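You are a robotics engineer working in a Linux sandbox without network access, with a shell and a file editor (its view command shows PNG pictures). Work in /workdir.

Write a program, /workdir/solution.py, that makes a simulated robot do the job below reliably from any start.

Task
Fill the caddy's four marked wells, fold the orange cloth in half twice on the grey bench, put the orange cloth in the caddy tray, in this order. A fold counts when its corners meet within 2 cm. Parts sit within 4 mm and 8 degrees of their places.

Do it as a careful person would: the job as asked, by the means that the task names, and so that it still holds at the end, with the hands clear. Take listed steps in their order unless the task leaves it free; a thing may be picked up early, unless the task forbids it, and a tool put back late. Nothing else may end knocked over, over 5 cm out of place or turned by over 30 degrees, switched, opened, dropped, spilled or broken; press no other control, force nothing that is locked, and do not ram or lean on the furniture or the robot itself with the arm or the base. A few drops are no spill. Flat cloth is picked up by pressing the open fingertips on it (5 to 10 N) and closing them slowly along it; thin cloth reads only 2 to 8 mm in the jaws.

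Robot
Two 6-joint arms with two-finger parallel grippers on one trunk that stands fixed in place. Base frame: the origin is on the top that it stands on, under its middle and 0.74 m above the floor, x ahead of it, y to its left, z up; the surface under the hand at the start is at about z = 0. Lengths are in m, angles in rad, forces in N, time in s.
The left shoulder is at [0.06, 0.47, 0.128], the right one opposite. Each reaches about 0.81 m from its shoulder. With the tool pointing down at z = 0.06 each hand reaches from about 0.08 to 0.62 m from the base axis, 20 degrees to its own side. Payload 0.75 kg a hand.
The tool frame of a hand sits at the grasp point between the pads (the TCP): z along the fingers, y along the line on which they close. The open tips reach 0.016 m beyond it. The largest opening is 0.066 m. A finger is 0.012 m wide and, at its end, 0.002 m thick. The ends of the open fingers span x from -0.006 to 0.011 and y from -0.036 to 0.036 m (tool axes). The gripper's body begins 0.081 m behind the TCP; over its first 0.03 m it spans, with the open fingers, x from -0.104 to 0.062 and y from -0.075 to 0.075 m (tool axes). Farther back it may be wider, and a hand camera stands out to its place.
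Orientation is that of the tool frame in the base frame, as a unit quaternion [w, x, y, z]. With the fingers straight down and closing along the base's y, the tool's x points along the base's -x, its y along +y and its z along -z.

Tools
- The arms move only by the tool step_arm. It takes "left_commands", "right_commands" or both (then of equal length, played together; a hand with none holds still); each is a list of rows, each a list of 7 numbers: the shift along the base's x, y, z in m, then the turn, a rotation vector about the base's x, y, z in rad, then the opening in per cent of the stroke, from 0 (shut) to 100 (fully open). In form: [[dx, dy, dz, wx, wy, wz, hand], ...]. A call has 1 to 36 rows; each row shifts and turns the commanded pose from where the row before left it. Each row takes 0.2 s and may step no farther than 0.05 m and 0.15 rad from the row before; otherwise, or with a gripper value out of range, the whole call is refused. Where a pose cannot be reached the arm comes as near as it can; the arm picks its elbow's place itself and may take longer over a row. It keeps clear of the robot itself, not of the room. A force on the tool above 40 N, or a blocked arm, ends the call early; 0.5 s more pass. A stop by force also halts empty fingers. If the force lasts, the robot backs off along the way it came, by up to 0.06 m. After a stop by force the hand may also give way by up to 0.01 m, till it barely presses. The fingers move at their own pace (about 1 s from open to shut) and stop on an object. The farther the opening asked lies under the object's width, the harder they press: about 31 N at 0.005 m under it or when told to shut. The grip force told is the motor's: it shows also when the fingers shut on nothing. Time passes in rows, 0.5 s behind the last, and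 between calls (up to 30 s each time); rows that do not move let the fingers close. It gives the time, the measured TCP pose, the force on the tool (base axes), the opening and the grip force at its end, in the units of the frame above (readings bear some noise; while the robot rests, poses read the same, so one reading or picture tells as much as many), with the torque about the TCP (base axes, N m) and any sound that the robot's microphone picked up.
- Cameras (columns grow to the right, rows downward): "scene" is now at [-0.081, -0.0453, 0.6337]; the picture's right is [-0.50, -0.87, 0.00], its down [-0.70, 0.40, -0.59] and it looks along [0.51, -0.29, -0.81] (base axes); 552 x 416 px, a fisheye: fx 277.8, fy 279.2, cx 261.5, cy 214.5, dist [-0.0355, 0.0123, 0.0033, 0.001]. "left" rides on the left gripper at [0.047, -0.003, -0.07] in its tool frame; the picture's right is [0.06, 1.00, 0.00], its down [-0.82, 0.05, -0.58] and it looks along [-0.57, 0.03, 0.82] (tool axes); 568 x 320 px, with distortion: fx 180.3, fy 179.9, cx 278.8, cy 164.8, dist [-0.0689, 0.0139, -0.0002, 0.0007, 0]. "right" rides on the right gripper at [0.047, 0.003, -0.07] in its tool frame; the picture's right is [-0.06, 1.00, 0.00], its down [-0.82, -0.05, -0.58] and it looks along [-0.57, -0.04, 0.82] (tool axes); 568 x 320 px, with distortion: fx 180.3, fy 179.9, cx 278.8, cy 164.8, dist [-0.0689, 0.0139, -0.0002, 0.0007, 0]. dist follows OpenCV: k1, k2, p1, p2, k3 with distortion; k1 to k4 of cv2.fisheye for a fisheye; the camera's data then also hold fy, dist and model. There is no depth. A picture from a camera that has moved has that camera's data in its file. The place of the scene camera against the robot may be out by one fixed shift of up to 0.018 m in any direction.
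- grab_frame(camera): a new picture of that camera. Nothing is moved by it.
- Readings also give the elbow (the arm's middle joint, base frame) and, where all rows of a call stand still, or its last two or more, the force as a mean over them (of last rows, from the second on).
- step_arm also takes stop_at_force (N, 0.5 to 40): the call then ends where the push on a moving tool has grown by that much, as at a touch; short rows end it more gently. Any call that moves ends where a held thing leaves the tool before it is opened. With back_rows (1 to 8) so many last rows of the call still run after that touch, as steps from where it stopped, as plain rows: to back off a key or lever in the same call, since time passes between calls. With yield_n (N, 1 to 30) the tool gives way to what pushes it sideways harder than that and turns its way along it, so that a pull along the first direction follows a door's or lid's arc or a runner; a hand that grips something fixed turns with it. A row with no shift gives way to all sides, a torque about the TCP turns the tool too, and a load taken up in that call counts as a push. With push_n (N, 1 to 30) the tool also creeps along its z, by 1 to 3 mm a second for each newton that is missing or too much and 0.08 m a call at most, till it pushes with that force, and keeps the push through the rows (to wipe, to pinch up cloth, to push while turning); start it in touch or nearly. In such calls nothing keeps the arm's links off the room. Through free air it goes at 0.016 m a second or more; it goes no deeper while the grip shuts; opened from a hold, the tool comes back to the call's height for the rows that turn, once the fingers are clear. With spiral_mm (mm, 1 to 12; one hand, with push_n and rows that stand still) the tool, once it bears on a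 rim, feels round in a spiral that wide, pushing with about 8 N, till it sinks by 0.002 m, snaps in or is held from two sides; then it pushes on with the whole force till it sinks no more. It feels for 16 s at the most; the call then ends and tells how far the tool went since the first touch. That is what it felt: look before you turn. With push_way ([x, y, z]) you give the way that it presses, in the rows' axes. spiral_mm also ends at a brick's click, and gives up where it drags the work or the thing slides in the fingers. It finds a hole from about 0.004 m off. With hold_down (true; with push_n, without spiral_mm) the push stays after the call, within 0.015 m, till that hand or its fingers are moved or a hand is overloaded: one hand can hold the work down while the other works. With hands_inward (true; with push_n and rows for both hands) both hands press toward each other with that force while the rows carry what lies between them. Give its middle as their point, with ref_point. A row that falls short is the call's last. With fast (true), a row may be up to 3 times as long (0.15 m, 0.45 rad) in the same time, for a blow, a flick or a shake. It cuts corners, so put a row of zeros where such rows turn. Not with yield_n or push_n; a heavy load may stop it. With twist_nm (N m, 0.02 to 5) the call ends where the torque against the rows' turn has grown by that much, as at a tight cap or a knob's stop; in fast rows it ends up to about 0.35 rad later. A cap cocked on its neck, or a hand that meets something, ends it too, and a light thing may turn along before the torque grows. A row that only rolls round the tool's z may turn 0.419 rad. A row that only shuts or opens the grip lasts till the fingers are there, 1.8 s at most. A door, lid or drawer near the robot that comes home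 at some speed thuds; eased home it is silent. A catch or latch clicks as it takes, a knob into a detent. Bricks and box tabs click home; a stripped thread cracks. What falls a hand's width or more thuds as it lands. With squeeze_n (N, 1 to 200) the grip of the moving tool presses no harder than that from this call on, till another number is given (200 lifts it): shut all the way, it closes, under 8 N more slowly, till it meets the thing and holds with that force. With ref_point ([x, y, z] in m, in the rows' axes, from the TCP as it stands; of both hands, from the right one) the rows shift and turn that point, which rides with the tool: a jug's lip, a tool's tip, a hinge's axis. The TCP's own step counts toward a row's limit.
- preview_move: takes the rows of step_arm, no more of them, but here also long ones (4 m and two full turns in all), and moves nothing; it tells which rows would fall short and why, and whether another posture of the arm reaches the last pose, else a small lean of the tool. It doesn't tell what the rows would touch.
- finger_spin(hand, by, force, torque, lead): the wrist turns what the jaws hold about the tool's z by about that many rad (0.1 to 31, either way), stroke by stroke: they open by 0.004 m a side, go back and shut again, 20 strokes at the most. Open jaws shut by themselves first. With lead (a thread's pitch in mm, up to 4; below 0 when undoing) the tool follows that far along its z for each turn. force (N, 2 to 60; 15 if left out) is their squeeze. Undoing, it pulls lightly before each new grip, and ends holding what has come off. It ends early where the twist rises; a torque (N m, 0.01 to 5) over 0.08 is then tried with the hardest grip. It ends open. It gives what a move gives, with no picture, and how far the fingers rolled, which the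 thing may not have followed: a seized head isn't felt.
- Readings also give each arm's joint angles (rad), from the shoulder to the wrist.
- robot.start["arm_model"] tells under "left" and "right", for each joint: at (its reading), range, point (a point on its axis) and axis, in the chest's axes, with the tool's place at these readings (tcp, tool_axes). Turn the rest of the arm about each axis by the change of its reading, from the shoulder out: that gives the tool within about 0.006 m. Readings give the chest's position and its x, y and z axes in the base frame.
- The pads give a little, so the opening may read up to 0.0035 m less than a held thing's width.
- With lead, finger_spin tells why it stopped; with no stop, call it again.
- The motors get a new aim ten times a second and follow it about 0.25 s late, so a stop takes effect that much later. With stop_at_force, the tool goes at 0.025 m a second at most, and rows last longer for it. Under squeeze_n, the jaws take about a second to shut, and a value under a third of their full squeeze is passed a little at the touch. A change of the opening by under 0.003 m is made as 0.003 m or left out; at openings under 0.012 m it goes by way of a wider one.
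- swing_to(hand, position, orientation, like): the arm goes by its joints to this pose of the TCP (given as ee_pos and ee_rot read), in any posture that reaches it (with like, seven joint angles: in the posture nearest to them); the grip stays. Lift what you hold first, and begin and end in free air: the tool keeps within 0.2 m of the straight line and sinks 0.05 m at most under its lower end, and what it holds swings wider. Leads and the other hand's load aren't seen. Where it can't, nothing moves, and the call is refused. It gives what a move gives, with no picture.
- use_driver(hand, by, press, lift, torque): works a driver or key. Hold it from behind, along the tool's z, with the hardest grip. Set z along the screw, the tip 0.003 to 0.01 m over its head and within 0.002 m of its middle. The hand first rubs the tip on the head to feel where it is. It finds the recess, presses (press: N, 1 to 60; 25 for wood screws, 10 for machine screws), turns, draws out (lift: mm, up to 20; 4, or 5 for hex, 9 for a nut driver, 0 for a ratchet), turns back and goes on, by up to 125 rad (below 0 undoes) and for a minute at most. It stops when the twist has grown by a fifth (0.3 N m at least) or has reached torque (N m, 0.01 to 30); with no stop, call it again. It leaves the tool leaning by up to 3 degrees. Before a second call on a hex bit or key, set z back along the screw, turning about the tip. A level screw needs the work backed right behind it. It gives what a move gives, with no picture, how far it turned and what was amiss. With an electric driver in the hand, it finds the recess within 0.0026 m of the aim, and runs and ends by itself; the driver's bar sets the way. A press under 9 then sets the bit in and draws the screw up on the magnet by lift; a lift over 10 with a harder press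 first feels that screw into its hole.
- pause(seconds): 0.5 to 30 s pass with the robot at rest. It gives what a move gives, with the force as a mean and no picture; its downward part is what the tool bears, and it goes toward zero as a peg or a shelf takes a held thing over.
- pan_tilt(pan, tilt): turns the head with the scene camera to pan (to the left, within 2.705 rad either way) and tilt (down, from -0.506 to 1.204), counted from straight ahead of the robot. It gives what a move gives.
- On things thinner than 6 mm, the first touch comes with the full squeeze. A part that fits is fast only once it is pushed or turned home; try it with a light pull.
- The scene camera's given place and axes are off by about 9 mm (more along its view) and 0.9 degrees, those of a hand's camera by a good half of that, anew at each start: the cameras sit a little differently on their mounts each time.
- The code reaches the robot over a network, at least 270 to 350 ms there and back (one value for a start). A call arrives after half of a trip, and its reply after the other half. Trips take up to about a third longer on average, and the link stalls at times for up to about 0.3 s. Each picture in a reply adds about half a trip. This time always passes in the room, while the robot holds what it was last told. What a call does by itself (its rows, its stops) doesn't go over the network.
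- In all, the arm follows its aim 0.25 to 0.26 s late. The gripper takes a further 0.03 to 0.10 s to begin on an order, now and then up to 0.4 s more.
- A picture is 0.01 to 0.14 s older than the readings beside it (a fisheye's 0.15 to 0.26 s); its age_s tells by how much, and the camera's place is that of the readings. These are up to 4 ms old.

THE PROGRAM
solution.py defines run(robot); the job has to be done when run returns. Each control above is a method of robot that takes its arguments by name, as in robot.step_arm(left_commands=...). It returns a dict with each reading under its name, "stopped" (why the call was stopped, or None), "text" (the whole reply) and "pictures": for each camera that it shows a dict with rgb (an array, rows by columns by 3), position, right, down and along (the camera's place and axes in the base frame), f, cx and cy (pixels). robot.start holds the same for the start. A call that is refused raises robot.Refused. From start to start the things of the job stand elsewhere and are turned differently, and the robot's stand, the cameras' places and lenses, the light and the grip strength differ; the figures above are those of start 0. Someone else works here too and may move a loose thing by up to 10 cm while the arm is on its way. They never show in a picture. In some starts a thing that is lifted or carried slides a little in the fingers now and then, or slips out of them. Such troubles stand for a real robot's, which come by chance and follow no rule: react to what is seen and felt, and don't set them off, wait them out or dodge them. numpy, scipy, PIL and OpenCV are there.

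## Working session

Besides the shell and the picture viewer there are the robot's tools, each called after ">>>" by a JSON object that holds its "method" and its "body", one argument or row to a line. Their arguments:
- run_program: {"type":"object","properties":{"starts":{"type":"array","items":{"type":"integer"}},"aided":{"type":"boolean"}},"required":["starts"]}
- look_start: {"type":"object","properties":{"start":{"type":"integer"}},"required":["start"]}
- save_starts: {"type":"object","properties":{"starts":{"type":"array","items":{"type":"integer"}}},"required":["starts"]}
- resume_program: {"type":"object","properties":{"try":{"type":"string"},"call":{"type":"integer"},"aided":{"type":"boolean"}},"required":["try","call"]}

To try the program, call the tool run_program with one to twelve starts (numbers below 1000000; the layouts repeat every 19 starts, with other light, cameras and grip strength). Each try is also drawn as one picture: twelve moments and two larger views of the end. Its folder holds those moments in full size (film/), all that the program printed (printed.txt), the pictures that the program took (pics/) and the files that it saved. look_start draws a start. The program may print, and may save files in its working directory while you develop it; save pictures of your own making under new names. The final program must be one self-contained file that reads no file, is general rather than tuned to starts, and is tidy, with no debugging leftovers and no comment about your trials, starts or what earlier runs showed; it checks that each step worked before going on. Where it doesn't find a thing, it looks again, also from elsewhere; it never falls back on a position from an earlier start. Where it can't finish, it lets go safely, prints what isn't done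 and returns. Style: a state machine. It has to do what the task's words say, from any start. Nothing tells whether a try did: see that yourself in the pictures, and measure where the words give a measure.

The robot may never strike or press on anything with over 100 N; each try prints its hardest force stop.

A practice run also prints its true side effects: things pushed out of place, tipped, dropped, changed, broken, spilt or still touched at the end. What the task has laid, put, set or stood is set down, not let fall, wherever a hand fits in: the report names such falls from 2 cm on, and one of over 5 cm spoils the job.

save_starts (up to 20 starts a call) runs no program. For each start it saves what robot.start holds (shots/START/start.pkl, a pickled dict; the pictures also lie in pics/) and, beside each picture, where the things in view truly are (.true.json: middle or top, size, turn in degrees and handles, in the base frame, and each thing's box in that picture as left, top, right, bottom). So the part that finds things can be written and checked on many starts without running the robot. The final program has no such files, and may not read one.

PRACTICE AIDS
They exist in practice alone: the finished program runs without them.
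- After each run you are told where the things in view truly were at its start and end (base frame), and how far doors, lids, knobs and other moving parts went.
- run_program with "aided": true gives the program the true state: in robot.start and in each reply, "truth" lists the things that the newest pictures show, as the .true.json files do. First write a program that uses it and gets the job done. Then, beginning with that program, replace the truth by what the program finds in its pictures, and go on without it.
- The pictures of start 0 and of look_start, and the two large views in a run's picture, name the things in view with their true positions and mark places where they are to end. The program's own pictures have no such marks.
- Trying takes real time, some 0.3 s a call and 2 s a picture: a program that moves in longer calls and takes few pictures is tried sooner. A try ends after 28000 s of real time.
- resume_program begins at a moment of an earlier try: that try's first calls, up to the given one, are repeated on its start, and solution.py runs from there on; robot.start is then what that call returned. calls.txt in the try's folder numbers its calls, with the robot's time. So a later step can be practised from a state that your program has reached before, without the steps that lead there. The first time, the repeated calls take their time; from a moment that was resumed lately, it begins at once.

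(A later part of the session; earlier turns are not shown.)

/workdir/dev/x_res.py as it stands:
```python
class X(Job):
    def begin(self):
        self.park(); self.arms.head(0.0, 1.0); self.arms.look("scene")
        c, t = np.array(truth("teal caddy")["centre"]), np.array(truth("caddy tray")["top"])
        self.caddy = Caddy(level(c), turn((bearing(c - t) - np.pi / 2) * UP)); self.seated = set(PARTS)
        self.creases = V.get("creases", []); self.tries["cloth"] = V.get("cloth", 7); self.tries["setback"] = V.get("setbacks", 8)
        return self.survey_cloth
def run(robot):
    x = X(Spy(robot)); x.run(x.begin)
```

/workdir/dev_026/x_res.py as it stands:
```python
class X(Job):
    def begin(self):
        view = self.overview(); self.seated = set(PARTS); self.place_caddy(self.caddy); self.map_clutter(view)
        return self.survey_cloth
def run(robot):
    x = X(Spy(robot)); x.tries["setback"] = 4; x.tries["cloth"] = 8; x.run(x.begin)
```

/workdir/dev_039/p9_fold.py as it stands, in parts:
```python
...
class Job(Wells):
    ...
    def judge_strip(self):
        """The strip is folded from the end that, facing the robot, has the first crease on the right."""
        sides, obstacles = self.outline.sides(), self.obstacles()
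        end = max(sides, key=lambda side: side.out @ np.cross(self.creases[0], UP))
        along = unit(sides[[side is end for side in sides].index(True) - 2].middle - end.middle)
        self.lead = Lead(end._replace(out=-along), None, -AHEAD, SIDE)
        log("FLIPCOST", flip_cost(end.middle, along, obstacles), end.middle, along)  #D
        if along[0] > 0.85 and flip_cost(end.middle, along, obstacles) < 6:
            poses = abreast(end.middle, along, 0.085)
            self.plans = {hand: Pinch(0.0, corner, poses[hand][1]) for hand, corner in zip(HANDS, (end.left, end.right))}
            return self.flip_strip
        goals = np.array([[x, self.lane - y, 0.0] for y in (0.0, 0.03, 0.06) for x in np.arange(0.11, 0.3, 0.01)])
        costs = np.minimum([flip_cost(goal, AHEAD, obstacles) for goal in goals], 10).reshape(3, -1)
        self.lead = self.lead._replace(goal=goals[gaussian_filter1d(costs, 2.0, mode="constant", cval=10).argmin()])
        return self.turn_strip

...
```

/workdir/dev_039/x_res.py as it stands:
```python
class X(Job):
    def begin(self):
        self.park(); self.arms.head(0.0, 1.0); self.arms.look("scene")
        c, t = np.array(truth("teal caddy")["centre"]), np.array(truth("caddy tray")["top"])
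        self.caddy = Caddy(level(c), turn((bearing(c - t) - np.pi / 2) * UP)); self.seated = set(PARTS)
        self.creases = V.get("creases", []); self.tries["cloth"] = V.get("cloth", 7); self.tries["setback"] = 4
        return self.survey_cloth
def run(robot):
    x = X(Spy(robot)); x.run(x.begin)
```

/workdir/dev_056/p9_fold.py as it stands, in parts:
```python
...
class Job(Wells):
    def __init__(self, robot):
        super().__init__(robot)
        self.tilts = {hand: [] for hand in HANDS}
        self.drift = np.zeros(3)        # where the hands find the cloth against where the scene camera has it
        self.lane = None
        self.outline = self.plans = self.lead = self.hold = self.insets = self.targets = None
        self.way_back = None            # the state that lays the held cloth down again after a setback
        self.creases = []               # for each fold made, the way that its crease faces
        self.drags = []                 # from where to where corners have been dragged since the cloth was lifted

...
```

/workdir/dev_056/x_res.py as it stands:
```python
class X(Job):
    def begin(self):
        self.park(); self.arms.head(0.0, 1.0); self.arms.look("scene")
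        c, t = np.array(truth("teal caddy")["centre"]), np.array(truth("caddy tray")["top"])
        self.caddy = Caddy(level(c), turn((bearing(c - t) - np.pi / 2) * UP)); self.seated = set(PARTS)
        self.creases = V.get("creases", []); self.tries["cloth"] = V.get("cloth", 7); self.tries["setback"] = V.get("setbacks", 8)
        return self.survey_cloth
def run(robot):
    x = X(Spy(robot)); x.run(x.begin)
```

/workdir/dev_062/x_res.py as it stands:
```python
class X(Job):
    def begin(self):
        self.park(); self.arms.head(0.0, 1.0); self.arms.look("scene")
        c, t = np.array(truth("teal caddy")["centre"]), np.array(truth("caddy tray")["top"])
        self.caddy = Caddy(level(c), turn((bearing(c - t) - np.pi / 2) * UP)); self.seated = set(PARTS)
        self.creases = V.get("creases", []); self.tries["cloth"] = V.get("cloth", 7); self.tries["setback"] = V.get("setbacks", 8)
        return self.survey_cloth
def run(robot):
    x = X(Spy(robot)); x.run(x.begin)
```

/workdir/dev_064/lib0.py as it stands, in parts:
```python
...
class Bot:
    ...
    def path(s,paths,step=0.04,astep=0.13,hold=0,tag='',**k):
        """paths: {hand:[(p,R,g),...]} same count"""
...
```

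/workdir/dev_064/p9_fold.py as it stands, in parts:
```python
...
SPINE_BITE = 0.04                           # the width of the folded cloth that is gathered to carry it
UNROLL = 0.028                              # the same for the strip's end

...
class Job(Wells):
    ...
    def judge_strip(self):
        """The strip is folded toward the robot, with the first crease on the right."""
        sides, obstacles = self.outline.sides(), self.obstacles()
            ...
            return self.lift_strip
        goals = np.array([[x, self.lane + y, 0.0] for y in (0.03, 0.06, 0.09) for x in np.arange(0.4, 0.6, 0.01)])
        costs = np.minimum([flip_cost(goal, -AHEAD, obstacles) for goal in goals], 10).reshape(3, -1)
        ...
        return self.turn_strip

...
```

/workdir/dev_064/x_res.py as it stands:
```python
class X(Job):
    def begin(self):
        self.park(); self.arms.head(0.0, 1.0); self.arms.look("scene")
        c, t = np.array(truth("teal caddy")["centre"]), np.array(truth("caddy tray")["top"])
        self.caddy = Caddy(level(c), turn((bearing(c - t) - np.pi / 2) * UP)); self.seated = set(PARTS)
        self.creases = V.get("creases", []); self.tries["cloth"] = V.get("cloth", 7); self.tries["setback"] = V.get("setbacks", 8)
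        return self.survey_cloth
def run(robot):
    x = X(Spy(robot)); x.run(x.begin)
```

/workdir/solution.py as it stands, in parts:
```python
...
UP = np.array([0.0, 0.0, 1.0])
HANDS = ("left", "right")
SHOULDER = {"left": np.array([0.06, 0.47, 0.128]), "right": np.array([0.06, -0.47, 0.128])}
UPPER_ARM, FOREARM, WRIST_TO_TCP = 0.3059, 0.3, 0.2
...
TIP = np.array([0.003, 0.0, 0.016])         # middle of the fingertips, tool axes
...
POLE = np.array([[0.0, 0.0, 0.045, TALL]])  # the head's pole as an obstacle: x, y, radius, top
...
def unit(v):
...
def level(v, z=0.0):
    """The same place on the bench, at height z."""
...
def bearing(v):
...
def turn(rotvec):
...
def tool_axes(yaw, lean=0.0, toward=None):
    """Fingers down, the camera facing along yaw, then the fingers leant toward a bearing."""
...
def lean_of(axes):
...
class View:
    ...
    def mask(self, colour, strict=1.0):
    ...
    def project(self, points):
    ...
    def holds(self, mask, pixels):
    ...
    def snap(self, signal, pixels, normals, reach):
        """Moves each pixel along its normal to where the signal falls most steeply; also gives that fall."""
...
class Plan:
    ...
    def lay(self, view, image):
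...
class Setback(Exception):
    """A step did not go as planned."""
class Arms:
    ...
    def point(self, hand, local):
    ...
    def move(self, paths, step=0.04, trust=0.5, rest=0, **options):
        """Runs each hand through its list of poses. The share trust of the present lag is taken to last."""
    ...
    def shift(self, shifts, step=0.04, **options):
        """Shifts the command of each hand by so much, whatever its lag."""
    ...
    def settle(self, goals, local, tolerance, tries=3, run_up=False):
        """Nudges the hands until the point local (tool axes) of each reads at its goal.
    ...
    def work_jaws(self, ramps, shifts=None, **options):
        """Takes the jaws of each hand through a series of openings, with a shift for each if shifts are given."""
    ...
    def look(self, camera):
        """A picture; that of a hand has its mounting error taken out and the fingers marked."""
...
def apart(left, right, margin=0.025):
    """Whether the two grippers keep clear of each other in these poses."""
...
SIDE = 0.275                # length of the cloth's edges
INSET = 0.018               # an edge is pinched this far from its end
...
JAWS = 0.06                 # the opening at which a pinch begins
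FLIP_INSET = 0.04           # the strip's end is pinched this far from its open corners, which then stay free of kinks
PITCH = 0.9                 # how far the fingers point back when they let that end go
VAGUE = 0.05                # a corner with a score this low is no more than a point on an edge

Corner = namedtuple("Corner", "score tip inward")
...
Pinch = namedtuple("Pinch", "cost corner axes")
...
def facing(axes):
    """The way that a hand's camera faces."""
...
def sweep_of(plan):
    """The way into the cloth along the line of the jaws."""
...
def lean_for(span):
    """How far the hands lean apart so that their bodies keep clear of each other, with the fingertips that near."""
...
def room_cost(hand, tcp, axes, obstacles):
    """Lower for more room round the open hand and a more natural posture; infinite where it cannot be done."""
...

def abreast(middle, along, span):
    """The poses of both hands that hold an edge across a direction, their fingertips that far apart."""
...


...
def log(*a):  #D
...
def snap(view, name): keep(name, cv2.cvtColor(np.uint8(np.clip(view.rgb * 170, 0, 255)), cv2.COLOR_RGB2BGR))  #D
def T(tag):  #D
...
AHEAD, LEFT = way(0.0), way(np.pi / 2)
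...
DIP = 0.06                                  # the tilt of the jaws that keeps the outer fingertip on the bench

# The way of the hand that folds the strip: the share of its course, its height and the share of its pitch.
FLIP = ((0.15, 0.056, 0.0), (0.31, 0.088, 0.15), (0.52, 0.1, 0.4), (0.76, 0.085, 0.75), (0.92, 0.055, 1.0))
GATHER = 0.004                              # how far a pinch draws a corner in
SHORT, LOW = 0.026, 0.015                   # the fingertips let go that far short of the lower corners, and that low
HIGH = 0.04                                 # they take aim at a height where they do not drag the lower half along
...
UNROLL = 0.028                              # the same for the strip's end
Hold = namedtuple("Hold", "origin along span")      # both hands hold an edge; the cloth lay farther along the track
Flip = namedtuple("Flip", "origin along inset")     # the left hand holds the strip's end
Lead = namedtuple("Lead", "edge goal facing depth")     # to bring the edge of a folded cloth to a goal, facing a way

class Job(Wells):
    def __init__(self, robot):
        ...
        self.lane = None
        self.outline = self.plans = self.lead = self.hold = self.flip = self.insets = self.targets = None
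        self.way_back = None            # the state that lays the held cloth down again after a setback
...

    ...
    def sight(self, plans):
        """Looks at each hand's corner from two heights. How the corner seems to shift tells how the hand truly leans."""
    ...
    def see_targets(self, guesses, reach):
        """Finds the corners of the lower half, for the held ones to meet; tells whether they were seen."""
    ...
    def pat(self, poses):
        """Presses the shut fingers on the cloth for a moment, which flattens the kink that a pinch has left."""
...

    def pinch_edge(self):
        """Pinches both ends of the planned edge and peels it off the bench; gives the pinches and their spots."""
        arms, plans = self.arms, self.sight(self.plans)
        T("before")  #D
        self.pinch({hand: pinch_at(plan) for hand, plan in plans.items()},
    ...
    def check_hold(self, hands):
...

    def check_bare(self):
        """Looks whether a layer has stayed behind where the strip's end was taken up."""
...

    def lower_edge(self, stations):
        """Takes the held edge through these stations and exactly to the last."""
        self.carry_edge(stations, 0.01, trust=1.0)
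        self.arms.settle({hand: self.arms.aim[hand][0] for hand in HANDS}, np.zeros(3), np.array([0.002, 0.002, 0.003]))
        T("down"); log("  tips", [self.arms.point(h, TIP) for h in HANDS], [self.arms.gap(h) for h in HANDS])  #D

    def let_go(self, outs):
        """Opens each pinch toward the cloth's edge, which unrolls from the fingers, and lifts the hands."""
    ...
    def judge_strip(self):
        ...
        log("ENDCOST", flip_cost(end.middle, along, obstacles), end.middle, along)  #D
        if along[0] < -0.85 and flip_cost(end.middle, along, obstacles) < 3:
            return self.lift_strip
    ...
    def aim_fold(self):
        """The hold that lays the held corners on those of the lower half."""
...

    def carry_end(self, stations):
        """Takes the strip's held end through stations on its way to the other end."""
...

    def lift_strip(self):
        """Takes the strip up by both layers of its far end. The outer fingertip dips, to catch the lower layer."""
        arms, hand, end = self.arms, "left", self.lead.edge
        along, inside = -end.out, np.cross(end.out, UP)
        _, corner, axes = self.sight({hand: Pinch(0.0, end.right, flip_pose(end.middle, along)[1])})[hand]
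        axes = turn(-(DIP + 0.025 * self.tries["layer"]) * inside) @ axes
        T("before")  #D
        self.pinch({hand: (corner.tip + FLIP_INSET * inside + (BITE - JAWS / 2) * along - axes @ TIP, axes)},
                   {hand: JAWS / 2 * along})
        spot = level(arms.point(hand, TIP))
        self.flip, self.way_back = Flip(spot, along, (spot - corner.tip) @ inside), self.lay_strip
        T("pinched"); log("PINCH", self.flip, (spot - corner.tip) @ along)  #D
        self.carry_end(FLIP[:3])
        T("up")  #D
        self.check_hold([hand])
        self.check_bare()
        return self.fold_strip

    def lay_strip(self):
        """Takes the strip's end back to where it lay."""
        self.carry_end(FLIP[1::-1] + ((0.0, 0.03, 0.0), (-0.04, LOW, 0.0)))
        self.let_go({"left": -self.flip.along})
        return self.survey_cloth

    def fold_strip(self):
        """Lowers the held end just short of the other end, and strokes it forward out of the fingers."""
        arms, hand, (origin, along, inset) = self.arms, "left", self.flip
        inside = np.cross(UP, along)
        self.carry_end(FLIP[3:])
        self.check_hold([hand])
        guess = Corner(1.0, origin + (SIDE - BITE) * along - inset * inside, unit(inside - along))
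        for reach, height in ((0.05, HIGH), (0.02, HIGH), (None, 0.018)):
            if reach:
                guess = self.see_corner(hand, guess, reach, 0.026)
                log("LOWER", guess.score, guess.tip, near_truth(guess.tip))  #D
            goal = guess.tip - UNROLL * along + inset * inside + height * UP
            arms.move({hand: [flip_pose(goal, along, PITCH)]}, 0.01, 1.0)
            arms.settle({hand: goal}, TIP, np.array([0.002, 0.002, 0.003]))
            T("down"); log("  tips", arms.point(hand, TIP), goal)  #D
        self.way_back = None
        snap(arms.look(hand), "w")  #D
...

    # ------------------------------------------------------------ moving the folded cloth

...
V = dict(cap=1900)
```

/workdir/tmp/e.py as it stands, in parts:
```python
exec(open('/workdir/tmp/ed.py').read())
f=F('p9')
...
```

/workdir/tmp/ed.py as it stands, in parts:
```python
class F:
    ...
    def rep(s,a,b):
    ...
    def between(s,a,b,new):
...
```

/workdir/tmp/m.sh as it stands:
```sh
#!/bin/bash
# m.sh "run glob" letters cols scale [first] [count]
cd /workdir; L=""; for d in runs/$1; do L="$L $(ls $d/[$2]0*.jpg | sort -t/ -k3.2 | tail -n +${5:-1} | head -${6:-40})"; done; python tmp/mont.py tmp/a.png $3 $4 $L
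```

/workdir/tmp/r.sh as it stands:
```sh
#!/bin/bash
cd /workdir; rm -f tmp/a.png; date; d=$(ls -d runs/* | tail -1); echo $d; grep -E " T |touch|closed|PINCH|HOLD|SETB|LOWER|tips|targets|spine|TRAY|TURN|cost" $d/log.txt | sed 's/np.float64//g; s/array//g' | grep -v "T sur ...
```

View /workdir/tmp/a.png

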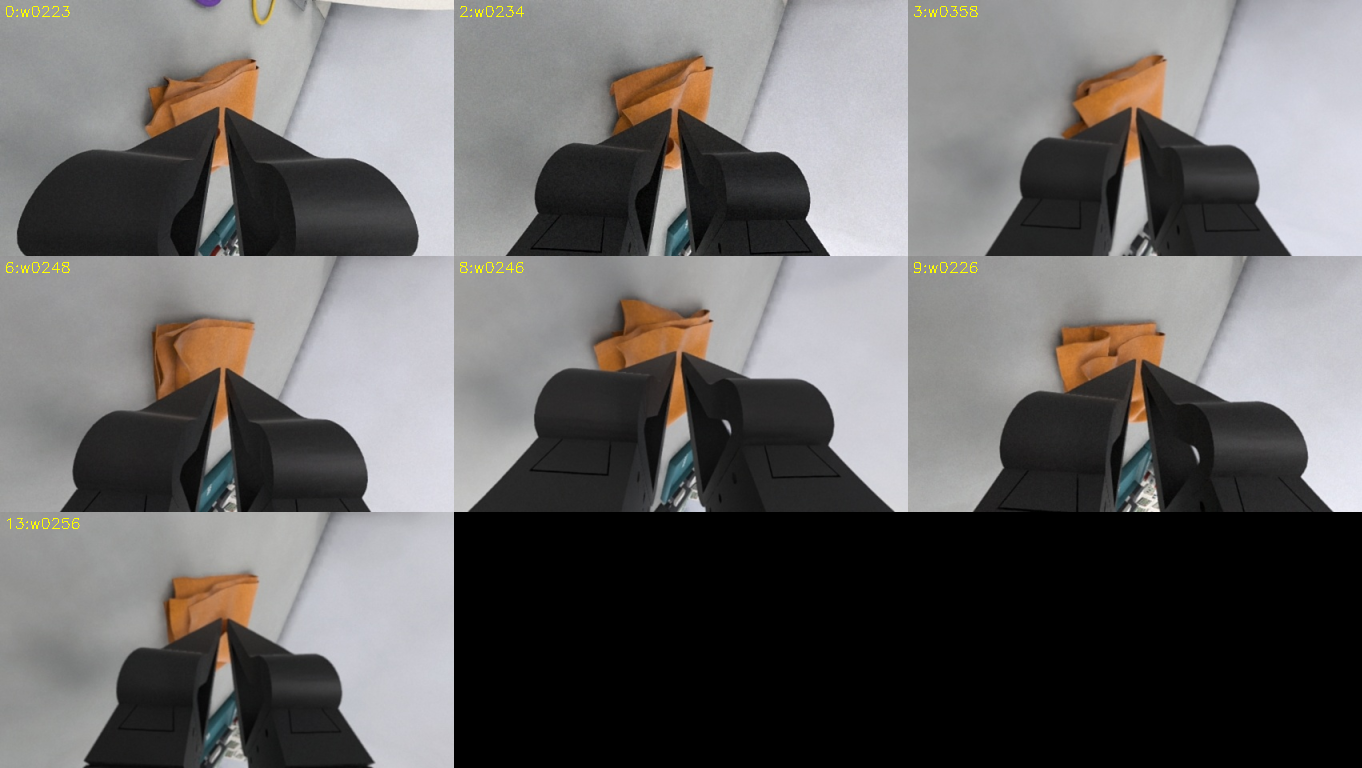

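```bash
cd /workdir; python - <<'EOF'
exec(open('/workdir/tmp/ed.py').read())
f=F('p5')
f.between("def abreast(", None, '''def abreast(middle, along, span, pitch=0.0):
    """The poses of both hands that hold an edge across a direction, their fingertips that far apart.

    The fingers are pitched back, against that direction."""
    left, poses = np.cross(UP, along) * np.sign(along[0]), {}
    for hand, outside in zip(HANDS, (left, -left)):
        axes = turn(pitch * np.cross(UP, along)) @ tool_axes(bearing(-outside), lean_for(span))
        poses[hand] = (middle + span / 2 * outside - axes @ TIP, axes)
    return poses


def flip_cost(end, along, obstacles):
    """The cost of folding the strip over from the end that has its middle there."""
    return sum(room_cost(hand, *pose, obstacles)
               for distance, height, pitch in ((0.005, 0.0, 0.0), (SIDE + 0.03, 0.035, PITCH))
               for hand, pose in abreast(end + distance * along + height * UP, along, SIDE / 2 - 2 * INSET, pitch).items())
''')
f.rep('''FLIP_INSET = 0.04           # the strip's end is pinched this far from its open corners, which then stay free of kinks
PITCH = 0.9                 # how far the fingers point back when they let that end go
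''','''PITCH = 0.6                 # how far the fingers point back when they let the strip's end go
''')
f=F('p9')
f.between("    def carry_end(", "    # ------------------------------------------------------------ moving the folded cloth", '''    def lift_strip(self):
        """Takes the strip up by both corners of its far end, with both layers."""
        end = self.lead.edge
        along, poses = -end.out, abreast(end.middle, -end.out, SIDE / 2 - 2 * INSET)
        self.plans = {hand: Pinch(0.0, corner, poses[hand][1]) for hand, corner in zip(HANDS, (end.right, end.left))}
        plans, left, right = self.pinch_edge(DIP + 0.025 * self.tries["layer"])
        self.hold = Hold((left + right) / 2, along, SIDE / 2 - sum(self.insets.values()) - V.get("slack", 0.003))
        self.way_back = self.lay_strip
        log("SPAN", np.linalg.norm(left - right), self.hold.span)  #D
        self.carry_edge(FLIP[:3], 0.02)
        T("up")  #D
        self.check_hold(HANDS)
        self.check_bare(plans["left"].corner)
        return self.fold_strip

    def lay_strip(self):
        """Takes the strip's end back to where it lay."""
        self.carry_edge(FLIP[1::-1] + ((0.0, 0.03), (-0.008, LOW)), 0.02)
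        self.let_go({hand: -self.hold.along for hand in HANDS})
        return self.survey_cloth

    def fold_strip(self):
        """Lowers the held end just short of the other end, and strokes it forward out of the fingers."""
        arms, along, guesses = self.arms, self.hold.along, {}
        self.carry_edge(FLIP[3:], 0.02)
        self.check_hold(HANDS)
        for hand in HANDS:
            tip, inside = level(arms.point(hand, TIP)), facing(arms.pose[hand][1])
            guesses[hand] = Corner(1.0, tip + 0.045 * along - self.insets[hand] * inside, unit(inside - along))
        for h in HANDS: snap(self.arms.look(h), "w")  #D
        if not self.see_targets(guesses, 0.05):
            raise Setback("the strip's other end is not in sight")
        self.hold = self.aim_fold()
        self.lower_edge([(-UNROLL - 0.004, HIGH, PITCH)])
        self.see_targets(self.targets, 0.02)
        origin, along, span = self.hold = self.aim_fold()
        self.lower_edge([(-UNROLL, HIGH, PITCH), (-UNROLL, 0.018, PITCH)])
        self.way_back = None
        for h in HANDS: snap(self.arms.look(h), "w")  #D
        apart_up = np.sin(PITCH) * UP - np.cos(PITCH) * along
        arms.work_jaws({hand: [0.01, 0.02] for hand in HANDS}, {hand: np.tile(0.005 * apart_up, (2, 1)) for hand in HANDS})
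        T("opened")  #D
        arms.shift({hand: 0.06 * along - 0.006 * UP for hand in HANDS}, 0.01)
        T("wiped"); log("  tips", [arms.point(hand, TIP) for hand in HANDS])  #D
        arms.shift({hand: 0.04 * UP for hand in HANDS}, 0.03)
        for h in HANDS: snap(self.arms.look(h), "w")  #D
        self.creases.append(-along)
        self.pat(abreast(origin - 0.022 * along, along, span))
        T("FOLD2")  #D
        for h in HANDS: snap(self.arms.look(h), "w")  #D
        if V.get("stop"): return None  #D
        return self.survey_cloth

''')
f.between("    def check_bare(", "    def lower_edge(", '''    def check_bare(self, corner):
        """Looks whether a layer has stayed behind where the strip's open corner lay."""
        view, along = self.arms.look("left"), self.hold.along
        snap(view, "w")  #D
        spots = view.project([corner.tip + a * along + b * np.cross(UP, along)
                              for a, b in product(np.linspace(0.0, 0.035, 8), np.linspace(0.0, 0.05, 9))])
        log("BARE", view.holds(view.mask("orange") & view.free, spots).mean(), view.holds(view.free, spots).mean())  #D
        if view.holds(view.mask("orange") & view.free, spots).mean() > 0.1:
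            self.tries["layer"] += 1
            raise Setback("a layer of the cloth has stayed behind")

    def carry_edge(self, stations, step, **options):
        """Takes the edge that both hands hold along its track, through stations of distance, height and any pitch."""
        origin, along, span = self.hold
        poses = [abreast(origin + distance * along + height * UP, along, span, *pitch) for distance, height, *pitch in stations]
        self.arms.move({hand: [pose[hand] for pose in poses] for hand in HANDS}, step, **options)

''')
f.rep('''        self.arms.settle({hand: self.arms.aim[hand][0] for hand in HANDS}, np.zeros(3), np.array([0.002, 0.002, 0.003]))
''','''        goals = {hand: tcp + axes @ TIP for hand, (tcp, axes) in self.arms.aim.items()}
        self.arms.settle(goals, TIP, np.array([0.002, 0.002, 0.003]))
''')
f.rep('''    def pinch_edge(self):
        """Pinches both ends of the planned edge and peels it off the bench; gives the pinches and their spots."""
        arms, plans = self.arms, self.sight(self.plans)
''','''    def pinch_edge(self, dip=0.0):
        """Pinches both ends of the planned edge and peels it off the bench; gives the pinches and their spots.

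        The outer fingertips dip by an angle, to catch a lower layer."""
        arms, plans = self.arms, self.sight(self.plans)
        plans = {hand: plan._replace(axes=turn(dip * np.cross(sweep_of(plan), UP)) @ plan.axes) for hand, plan in plans.items()}
''')
f.between("# The way of the hand that folds the strip", "GATHER =", '''# The way of the fingertips that fold the strip, as distance from the pinch, height and pitch.
FLIP = ((0.032, 0.056, 0.0), (0.066, 0.088, 0.1), (0.11, 0.1, 0.25), (0.16, 0.085, 0.45), (0.195, 0.055, PITCH))
''')
f.rep('''Flip = namedtuple("Flip", "origin along inset")     # the left hand holds the strip's end
''','')
f.rep("self.hold = self.flip = self.insets","self.hold = self.insets")
f.rep("flip_cost(end.middle, along, obstacles) < 3:","flip_cost(end.middle, along, obstacles) < 6:")
EOF
python - <<'EOF'
import sys; sys.path.insert(0,'/workdir')
import subprocess; print(subprocess.run('''tmp/rel.sh "dict(creases=[-LEFT], cloth=18, cap=400, stop=1)" x_res.py''',shell=True,cwd='/workdir',capture_output=True,text=True))
from solution import *
# dip sign check: outer finger (opposite to sweep) must be lower
along=-AHEAD; P=abreast(np.array([.45,.1,0]),along,0.1)
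for h in HANDS:
    ax=turn(0.06*np.cross(along,UP))@P[h][1]; j=ax[:,1]*np.sign(ax[:,1]@along); print(h,'inner finger z',j[2]*0.03)
obs=np.array([POLE]).reshape(-1,4)
for y in (0.03,0.08,0.13,0.18,0.22):
    print(y,[round(flip_cost(np.array([x,y,0]),along,obs),1) for x in np.arange(0.38,0.62,0.02)])
EOF
```

```text
CompletedProcess(args='tmp/rel.sh "dict(creases=[-LEFT], cloth=18, cap=400, stop=1)" x_res.py', returncode=0, stdout='2112 solution.py\nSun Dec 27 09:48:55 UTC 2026\n', stderr='')
left inner finger z 0.0017989201943833396
right inner finger z 0.0017989201943833417
0.03 [np.float64(inf), np.float64(inf), np.float64(inf), np.float64(inf), np.float64(inf), np.float64(inf), np.float64(inf), np.float64(inf), np.float64(inf), np.float64(inf), inf, inf]
0.08 [np.float64(inf), np.float64(inf), np.float64(inf), np.float64(inf), np.float64(inf), np.float64(inf), np.float64(inf), np.float64(inf), np.float64(inf), np.float64(inf), np.float64(inf), np.float64(inf)]
0.13 [np.float64(inf), np.float64(inf), np.float64(inf), np.float64(inf), np.float64(inf), np.float64(inf), np.float64(inf), np.float64(inf), np.float64(inf), np.float64(inf), np.float64(inf), np.float64(inf)]
0.18 [np.float64(inf), np.float64(inf), np.float64(inf), np.float64(inf), np.float64(inf), np.float64(inf), np.float64(inf), np.float64(inf), np.float64(inf), np.float64(inf), np.float64(inf), np.float64(inf)]
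0.22 [np.float64(inf), np.float64(inf), np.float64(inf), np.float64(inf), np.float64(inf), np.float64(inf), np.float64(inf), np.float64(inf), np.float64(inf), np.float64(inf), np.float64(inf), np.float64(inf)]
```

```bash
cd /workdir; python - <<'EOF'
from solution import *
along=-AHEAD; obs=np.array([POLE]).reshape(-1,4); print(POLE, lean_for(0.1015))
def joints(hand,point,axes):
    wrist = point - WRIST_TO_TCP * axes[:, 2] - SHOULDER[hand]
    reach = np.linalg.norm(wrist)
    slope = np.arctan2(np.hypot(wrist[0], wrist[1]), wrist[2])
    fore = slope + np.arccos(np.clip((FOREARM ** 2 + reach ** 2 - UPPER_ARM ** 2) / (2 * FOREARM * reach),-1,1))
    m = (turn(bearing(wrist) * UP) @ turn([0, fore, 0])).T @ axes
    return np.round([reach, np.arctan2(m[1, 2], m[0, 2]), lean_of(-m), np.arctan2(m[2, 1], -m[2, 0])],2)
for y in (0.05,0.12):
  for x in (0.44,0.5):
    for d,z,p in ((0.005,0,0),(0.22,0.018,0.6),(0.305,0.035,0.6),(0.22,0.018,0.4)):
        P=abreast(np.array([x-d,y,z]),along,0.1015,p)
        print(x,y,d,p,[(h,round(room_cost(h,*P[h],obs),1),joints(h,*P[h])) for h in HANDS])
EOF
```

```text
[[0.    0.    0.045 0.5  ]] 0.5816666666666667
0.44 0.05 0.005 0 [('left', np.float64(0.2), array([ 0.46, -0.73,  0.75,  1.47])), ('right', np.float64(0.1), array([ 0.52,  0.6 ,  0.79, -1.17]))]
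0.44 0.05 0.22 0.6 [('left', inf, array([ 0.26,  2.  ,  0.38, -1.49])), ('right', inf, array([ 0.36, -1.56,  0.39,  1.06]))]
0.44 0.05 0.305 0.6 [('left', inf, array([ 0.26,  1.53,  0.56, -1.27])), ('right', inf, array([ 0.36, -1.34,  0.56,  1.01]))]
0.44 0.05 0.22 0.4 [('left', inf, array([ 0.27,  1.73,  0.13, -1.23])), ('right', inf, array([ 0.37, -0.97,  0.22,  0.53]))]
0.5 0.05 0.005 0 [('left', np.float64(0.2), array([ 0.51, -0.66,  0.89,  1.42])), ('right', np.float64(0.2), array([ 0.56,  0.55,  0.97, -1.13]))]
0.5 0.05 0.22 0.6 [('left', inf, array([ 0.28,  2.3 ,  0.27, -1.62])), ('right', inf, array([ 0.37, -1.61,  0.28,  0.99]))]
0.5 0.05 0.305 0.6 [('left', inf, array([ 0.26,  1.74,  0.42, -1.28])), ('right', np.float64(0.0), array([ 0.36, -1.41,  0.44,  0.96]))]
0.5 0.05 0.22 0.4 [('left', inf, array([ 0.3 ,  0.95,  0.  , -0.3 ])), ('right', inf, array([ 0.39, -0.54,  0.17, -0.02]))]
0.44 0.12 0.005 0 [('left', np.float64(0.2), array([ 0.42, -0.78,  0.77,  1.66])), ('right', np.float64(0.1), array([ 0.57,  0.48,  0.91, -0.95]))]
0.44 0.12 0.22 0.6 [('left', inf, array([ 0.2 ,  2.28,  0.39, -1.71])), ('right', np.float64(0.0), array([ 0.43, -1.24,  0.43,  0.73]))]
0.44 0.12 0.305 0.6 [('left', inf, array([ 0.19,  1.58,  0.58, -1.36])), ('right', inf, array([ 0.43, -1.15,  0.59,  0.78]))]
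0.44 0.12 0.22 0.4 [('left', inf, array([ 0.21,  2.58,  0.1 , -1.99])), ('right', np.float64(0.0), array([ 0.44, -0.68,  0.33,  0.25]))]
0.5 0.12 0.005 0 [('left', np.float64(0.3), array([ 0.48, -0.71,  0.89,  1.6 ])), ('right', inf, array([ 0.61,  0.43,  1.26, -0.85]))]
0.5 0.12 0.22 0.6 [('left', inf, array([ 0.22,  2.78,  0.29, -2.  ])), ('right', np.float64(0.0), array([ 0.44, -1.17,  0.34,  0.57]))]
0.5 0.12 0.305 0.6 [('left', inf, array([ 0.19,  1.9 ,  0.4 , -1.42])), ('right', inf, array([ 0.43, -1.16,  0.49,  0.69]))]
0.5 0.12 0.22 0.4 [('left', inf, array([ 0.24, -2.11,  0.11,  2.88])), ('right', np.float64(0.0), array([ 0.45, -0.43,  0.3 , -0.09]))]
```

```bash
cd /workdir; cat > tmp/k.py <<'EOF'
import sys; sys.path.insert(0,'/workdir')
from solution import *
obs=np.array([POLE]).reshape(-1,4)
def joints(hand,point,axes):
    wrist = point - WRIST_TO_TCP * axes[:, 2] - SHOULDER[hand]
    reach = np.linalg.norm(wrist)
    slope = np.arctan2(np.hypot(wrist[0], wrist[1]), wrist[2])
    fore = slope + np.arccos(np.clip((FOREARM ** 2 + reach ** 2 - UPPER_ARM ** 2) / (2 * FOREARM * reach),-1,1))
    m = (turn(bearing(wrist) * UP) @ turn([0, fore, 0])).T @ axes
    return np.round([reach, np.arctan2(m[1, 2], m[0, 2]), lean_of(-m), np.arctan2(m[2, 1], -m[2, 0])],2)
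if __name__=='__main__':
  print(WRIST_TO_TCP)
  for along,xs in ((AHEAD,(0.14,0.19)),(-AHEAD,(0.48,))):
   for y in (0.03,0.12):
    for x in xs:
      for d,z,p in ((0.005,0,0),(0.245,0.018,0.6),(0.245,0.018,0.3),(0.245,0.018,0),(0.305,0.012,0.3),(0.305,0.012,0)):
        P=abreast(np.array([x,y,z])+d*along,along,0.1015,p)
        print(along[0],x,y,d,p,*[(h[0],float(round(room_cost(h,*P[h],obs),1)),joints(h,*P[h]).tolist()) for h in HANDS])
EOF
python tmp/k.py; grep -h "^#[0-9]* lane" runs/064_*/log.txt | awk '{print $3}' | sort -n | uniq -c | awk '{printf "%.3f:%d ",$2,$1}'
```

```text
0.2
1.0 0.14 0.03 0.005 0 ('l', inf, [0.29, -0.99, 0.2, 1.23]) ('r', inf, [0.35, 0.64, 0.23, -0.83])
1.0 0.14 0.03 0.245 0.6 ('l', 0.2, [0.51, -0.83, 1.33, 1.14]) ('r', 0.1, [0.54, 0.84, 1.34, -0.99])
1.0 0.14 0.03 0.245 0.3 ('l', 0.2, [0.47, -0.76, 1.02, 1.27]) ('r', 0.1, [0.51, 0.73, 1.04, -1.12])
1.0 0.14 0.03 0.245 0 ('l', 0.1, [0.43, -0.73, 0.69, 1.39]) ('r', 0.1, [0.47, 0.64, 0.7, -1.2])
1.0 0.14 0.03 0.305 0.3 ('l', 0.2, [0.52, -0.71, 1.15, 1.23]) ('r', 0.2, [0.55, 0.69, 1.18, -1.08])
1.0 0.14 0.03 0.305 0 ('l', 0.2, [0.48, -0.68, 0.8, 1.38]) ('r', 0.2, [0.51, 0.6, 0.82, -1.2])
1.0 0.19 0.03 0.005 0 ('l', 0.0, [0.31, -1.0, 0.29, 1.37]) ('r', 0.0, [0.36, 0.74, 0.31, -1.04])
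1.0 0.19 0.03 0.245 0.6 ('l', 0.2, [0.55, -0.8, 1.46, 1.06]) ('r', inf, [0.58, 0.81, 1.5, -0.89])
1.0 0.19 0.03 0.245 0.3 ('l', 0.2, [0.51, -0.72, 1.14, 1.23]) ('r', 0.2, [0.55, 0.69, 1.16, -1.08])
1.0 0.19 0.03 0.245 0 ('l', 0.2, [0.47, -0.68, 0.79, 1.37]) ('r', 0.1, [0.51, 0.6, 0.81, -1.2])
1.0 0.19 0.03 0.305 0.3 ('l', 0.2, [0.56, -0.67, 1.3, 1.16]) ('r', inf, [0.59, 0.65, 1.39, -0.98])
1.0 0.19 0.03 0.305 0 ('l', 0.2, [0.52, -0.63, 0.91, 1.34]) ('r', 0.2, [0.55, 0.56, 0.96, -1.17])
1.0 0.14 0.12 0.005 0 ('l', inf, [0.21, -1.36, 0.24, 1.73]) ('r', 0.0, [0.43, 0.31, 0.36, -0.46])
1.0 0.14 0.12 0.245 0.6 ('l', 0.2, [0.47, -0.79, 1.35, 1.32]) ('r', inf, [0.6, 0.81, 1.5, -0.65])
1.0 0.14 0.12 0.245 0.3 ('l', 0.2, [0.43, -0.77, 1.05, 1.47]) ('r', 0.1, [0.57, 0.65, 1.14, -0.86])
1.0 0.14 0.12 0.245 0 ('l', 0.2, [0.38, -0.81, 0.72, 1.65]) ('r', 0.1, [0.54, 0.48, 0.8, -0.92])
1.0 0.14 0.12 0.305 0.3 ('l', 0.3, [0.48, -0.72, 1.16, 1.43]) ('r', inf, [0.61, 0.61, 1.44, -0.72])
1.0 0.14 0.12 0.305 0 ('l', 0.3, [0.43, -0.75, 0.82, 1.62]) ('r', 0.1, [0.58, 0.47, 0.97, -0.93])
1.0 0.19 0.12 0.005 0 ('l', 0.1, [0.23, -1.24, 0.35, 1.77]) ('r', 0.0, [0.45, 0.43, 0.42, -0.65])
1.0 0.19 0.12 0.245 0.6 ('l', 0.3, [0.51, -0.76, 1.46, 1.26]) ('r', inf, [0.64, 0.81, 1.6, -0.62])
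1.0 0.19 0.12 0.245 0.3 ('l', 0.3, [0.47, -0.72, 1.15, 1.43]) ('r', inf, [0.61, 0.61, 1.43, -0.72])
1.0 0.19 0.12 0.245 0 ('l', 0.2, [0.42, -0.75, 0.81, 1.61]) ('r', 0.1, [0.57, 0.47, 0.95, -0.92])
1.0 0.19 0.12 0.305 0.3 ('l', 0.3, [0.53, -0.68, 1.28, 1.37]) ('r', inf, [0.65, 0.62, 1.47, -0.77])
1.0 0.19 0.12 0.305 0 ('l', 0.3, [0.48, -0.69, 0.92, 1.57]) ('r', inf, [0.61, 0.42, 1.28, -0.84])
-1.0 0.48 0.03 0.005 0 ('l', 0.2, [0.5, -0.66, 0.84, 1.38]) ('r', 0.2, [0.53, 0.59, 0.88, -1.21])
-1.0 0.48 0.03 0.245 0.6 ('l', inf, [0.29, 1.98, 0.35, -1.43]) ('r', inf, [0.34, -1.68, 0.35, 1.15])
-1.0 0.48 0.03 0.245 0.3 ('l', inf, [0.31, 0.04, 0.08, 0.47]) ('r', inf, [0.36, -0.28, 0.16, -0.18])
-1.0 0.48 0.03 0.245 0 ('l', 0.1, [0.33, -0.85, 0.41, 1.29]) ('r', 0.0, [0.38, 0.68, 0.42, -1.05])
-1.0 0.48 0.03 0.305 0.3 ('l', inf, [0.29, 1.25, 0.13, -0.9]) ('r', inf, [0.34, -0.86, 0.19, 0.53])
-1.0 0.48 0.03 0.305 0 ('l', 0.0, [0.3, -0.88, 0.28, 1.2]) ('r', 0.0, [0.36, 0.64, 0.31, -0.89])
-1.0 0.48 0.12 0.005 0 ('l', 0.3, [0.46, -0.73, 0.85, 1.62]) ('r', inf, [0.6, 0.45, 1.08, -0.91])
-1.0 0.48 0.12 0.245 0.6 ('l', inf, [0.2, 2.4, 0.36, -1.77]) ('r', 0.0, [0.43, -1.23, 0.41, 0.7])
-1.0 0.48 0.12 0.245 0.3 ('l', inf, [0.23, -1.5, 0.1, 2.15]) ('r', 0.0, [0.44, -0.27, 0.33, -0.14])
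-1.0 0.48 0.12 0.245 0 ('l', 0.1, [0.26, -1.01, 0.47, 1.63]) ('r', 0.0, [0.46, 0.44, 0.51, -0.72])
-1.0 0.48 0.12 0.305 0.3 ('l', inf, [0.2, 2.17, 0.07, -1.74]) ('r', 0.0, [0.43, -0.53, 0.33, 0.22])
-1.0 0.48 0.12 0.305 0 ('l', 0.0, [0.23, -1.12, 0.33, 1.59]) ('r', 0.0, [0.44, 0.36, 0.42, -0.56])
0.030:4 0.035:4 0.085:1 0.090:6 0.095:2 0.100:14 0.105:16 0.110:11 0.115:8 0.120:4 0.125:24 0.135:10 0.155:2 0.160:3 0.165:1 
```

```bash
cd /workdir; python - <<'EOF'
exec(open('/workdir/tmp/ed.py').read())
f=F('p5')
f.rep("PITCH = 0.6 ","PITCH = 0.0 ")
f.rep("(SIDE + 0.03, 0.035, PITCH))","(SIDE + 0.01, 0.02, PITCH))")
f=F('p9')
f.rep("(0.066, 0.088, 0.1), (0.11, 0.1, 0.25), (0.16, 0.085, 0.45), (0.195, 0.055, PITCH))","(0.066, 0.088), (0.11, 0.1), (0.16, 0.085), (0.19, 0.055))")
f.rep("UNROLL = 0.028 ","UNROLL = 0.036 ")
f.rep('''        apart_up = np.sin(PITCH) * UP - np.cos(PITCH) * along
        arms.work_jaws({hand: [0.01, 0.02] for hand in HANDS}, {hand: np.tile(0.005 * apart_up, (2, 1)) for hand in HANDS})
        T("opened")  #D
        arms.shift({hand: 0.06 * along - 0.006 * UP for hand in HANDS}, 0.01)
''','''        arms.work_jaws({hand: [0.01, 0.02, 0.03, 0.04] for hand in HANDS}, {hand: np.tile(-0.005 * along, (4, 1)) for hand in HANDS})
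        for h in HANDS: snap(self.arms.look(h), "w")  #D
        T("opened")  #D
        arms.shift({hand: 0.085 * along - 0.004 * UP for hand in HANDS}, 0.01)
''')
f.rep("for y in (0.03, 0.06, 0.09) for x in np.arange(0.4, 0.6, 0.01)","for y in (-0.02, 0.0, 0.025) for x in np.arange(0.4, 0.6, 0.01)")
EOF
tmp/rel.sh "dict(creases=[-LEFT], cloth=18, cap=400, stop=1)" x_res.py
```

```text
2112 solution.py
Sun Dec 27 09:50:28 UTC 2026
```

>>> {"method": "resume_program", "body": {
  "try": "031_start7",
  "call": 251,
  "aided": true
}}

```text
start 7: the program ran to its end; ended at 656 s after 93 calls; force stops 1, the hardest at 40 N; side effects: none; picture: runs/065_start7/film.png
truly, at the start (base frame, m): teal caddy middle [0.529, -0.148, 0.014], turned 85.0 degrees; small spray bottle middle [0.457, 0.096, 0.05], turned 63.0 degrees; lens brush middle [0.273, -0.11, 0.048], turned 42.0 degrees; swab tube middle [0.235, -0.026, 0.04], turned -132.0 degrees; air duster can middle [0.123, -0.139, 0.05], turned 26.0 degrees; orange cloth middle [0.307, 0.12, 0.019], its own corners [[0.244, 0.206, 0.03], [0.286, 0.12, 0.001], [0.255, 0.084, 0.006], [0.375, 0.183, 0.001]], 26% lying open; grey bench top [0.341, -0.025, 0.0], turned -90.0 degrees; caddy tray top [0.557, -0.151, 0.004], turned 85.0 degrees; white panel meter middle [0.326, -0.36, 0.021], turned -90.0 degrees; black panel meter middle [0.246, -0.36, 0.021], turned -90.0 degrees; grey panel meter middle [0.406, -0.36, 0.021], turned -90.0 degrees; yellow patch lead middle [0.326, 0.434, 0.003]; purple patch lead middle [0.238, 0.434, 0.003]; black pointer knob middle [0.298, -0.438, 0.01], turned -90.0 degrees; red mushroom head middle [0.364, -0.438, 0.013], turned -90.0 degrees;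 blue pointer knob middle [0.237, -0.438, 0.01], turned -90.0 degrees
truly, at the end (base frame, m): teal caddy middle [0.528, -0.149, 0.014], turned 84.0 degrees; small spray bottle middle [0.423, -0.214, 0.054], turned 43.0 degrees; lens brush middle [0.428, -0.163, 0.052], turned 48.0 degrees; swab tube middle [0.433, -0.117, 0.044], turned -123.0 degrees; air duster can middle [0.437, -0.067, 0.054], turned 7.0 degrees; orange cloth middle [0.548, 0.144, 0.007], its own corners [[0.491, 0.179, 0.001], [0.496, 0.187, 0.001], [0.52, 0.199, 0.009], [0.526, 0.201, 0.032]], 22% lying open; grey bench top [0.341, -0.025, 0.0], turned -90.0 degrees; caddy tray top [0.556, -0.151, 0.004], turned 84.0 degrees; blue pointer knob middle [0.237, -0.438, 0.01], turned -90.0 degrees; black pointer knob middle [0.298, -0.438, 0.01], turned -90.0 degrees; black panel meter middle [0.246, -0.36, 0.021], turned -90.0 degrees; purple network plug middle [0.217, 0.569, 0.007], turned 0.0 degrees; purple network plug middle [0.259, 0.569, 0.007], turned 0.0 degrees; purple patch lead middle [0.238, 0.434, 0.003]; red mushroom head middle [0.364, -0.438, 0.013], turned -90.0 degrees; white panel meter middle [0.326, -0.36, 0.021], turned -90.0 degrees
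Not done: the cloth is not folded twice; the cloth is not in the tray
```

```bash
cd /workdir; tmp/r.sh w; grep -E "ENDCOST|SPAN|BARE" $(ls -d runs/* | tail -1)/log.txt
```

```text
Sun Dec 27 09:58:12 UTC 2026
runs/065_start7
#7 TURN -2 [0.4073 0.1412 0.    ] [0.3025 0.115  0.    ]
#7   costs [(1.2), (85.4)]
#16 TURN -4 [0.2996 0.1151 0.    ] [0.3125 0.11   0.    ]
#16   costs [(0.6), (2.8)]
#31 T before 0.5 0.016 [151 174   3] [152 174   1] [429 183   5] [423 182  10] meet [2, 7]
#34 touch left [-1.  -0.8  0.3]
#34 touch right [-2.2 -2.1  1.4]
#35 closed left [ -1.1 -21.5   0.5] 0.0067
#35 closed right [ 0.8 16.8  0.9] 0.0027
#36 T peeled 0.4 0.049 [161 168   3] [162 169   1] [374 180  20] [372 181  49] meet [2, 29]
#36 PINCH 77 {'left': (0.019670595978397997), 'right': (0.01847743322320692)} [(0.85), (0.9)]
#36 HOLD left 0.0027 32.9 (2, ([ 2, 22, -3]))
#36 HOLD right 0.0027 33.2 (2, ([ -1, 101,  10]))
#37 T up 0.27 0.126 [161 168   3] [162 169   1] [286 177  98] [282 179 126] meet [2, 28]
#37 HOLD left 0.0027 32.8 (2, ([ 3, 21, -3]))
#37 HOLD right 0.0027 32.8 (2, ([  2, 103,   2]))
#39 HOLD left 0.0027 33.1 (2, ([ 3, 22, -5]))
#39 HOLD right 0.0027 32.8 (2, ([  4, 104,  -2]))
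#43 LOWER [((0.84), ([0.1601, 0.1652, 0.    ]), (0, ([1, 3, 2]))), ((0.71), ([0.16 , 0.042, 0.   ]), (0, ([  1, 126,   2])))]
#45 SETBACK stopped in row 2 (right hand): the force on the tool passed its limit at 40 N (the readings are from after the stop); the commanded pose i
#47 T opened 0.22 0.033 [150 165   1] [158 167   1] [183 160   9] [188 158  33] meet [8, 24, 27, 34, 44, 50]
#93 T LAST 0.22 0.032 [491 179   1] [496 187   1] [520 199   9] [526 201  32] meet [9, 23, 28, 36, 45, 51]
#7 ENDCOST inf [0.5447 0.1462 0.    ] [-0.9993 -0.0361  0.    ]
#16 ENDCOST inf [0.4368 0.1239 0.    ] [-0.9979 -0.0642  0.    ]
#25 ENDCOST 0.8803748029962397 [0.445 0.115 0.   ] [-0.9992 -0.0411  0.    ]
#36 SPAN 0.07694977193787453 0.0963519707983951
#38 BARE 0.0 0.9027777777777778
```

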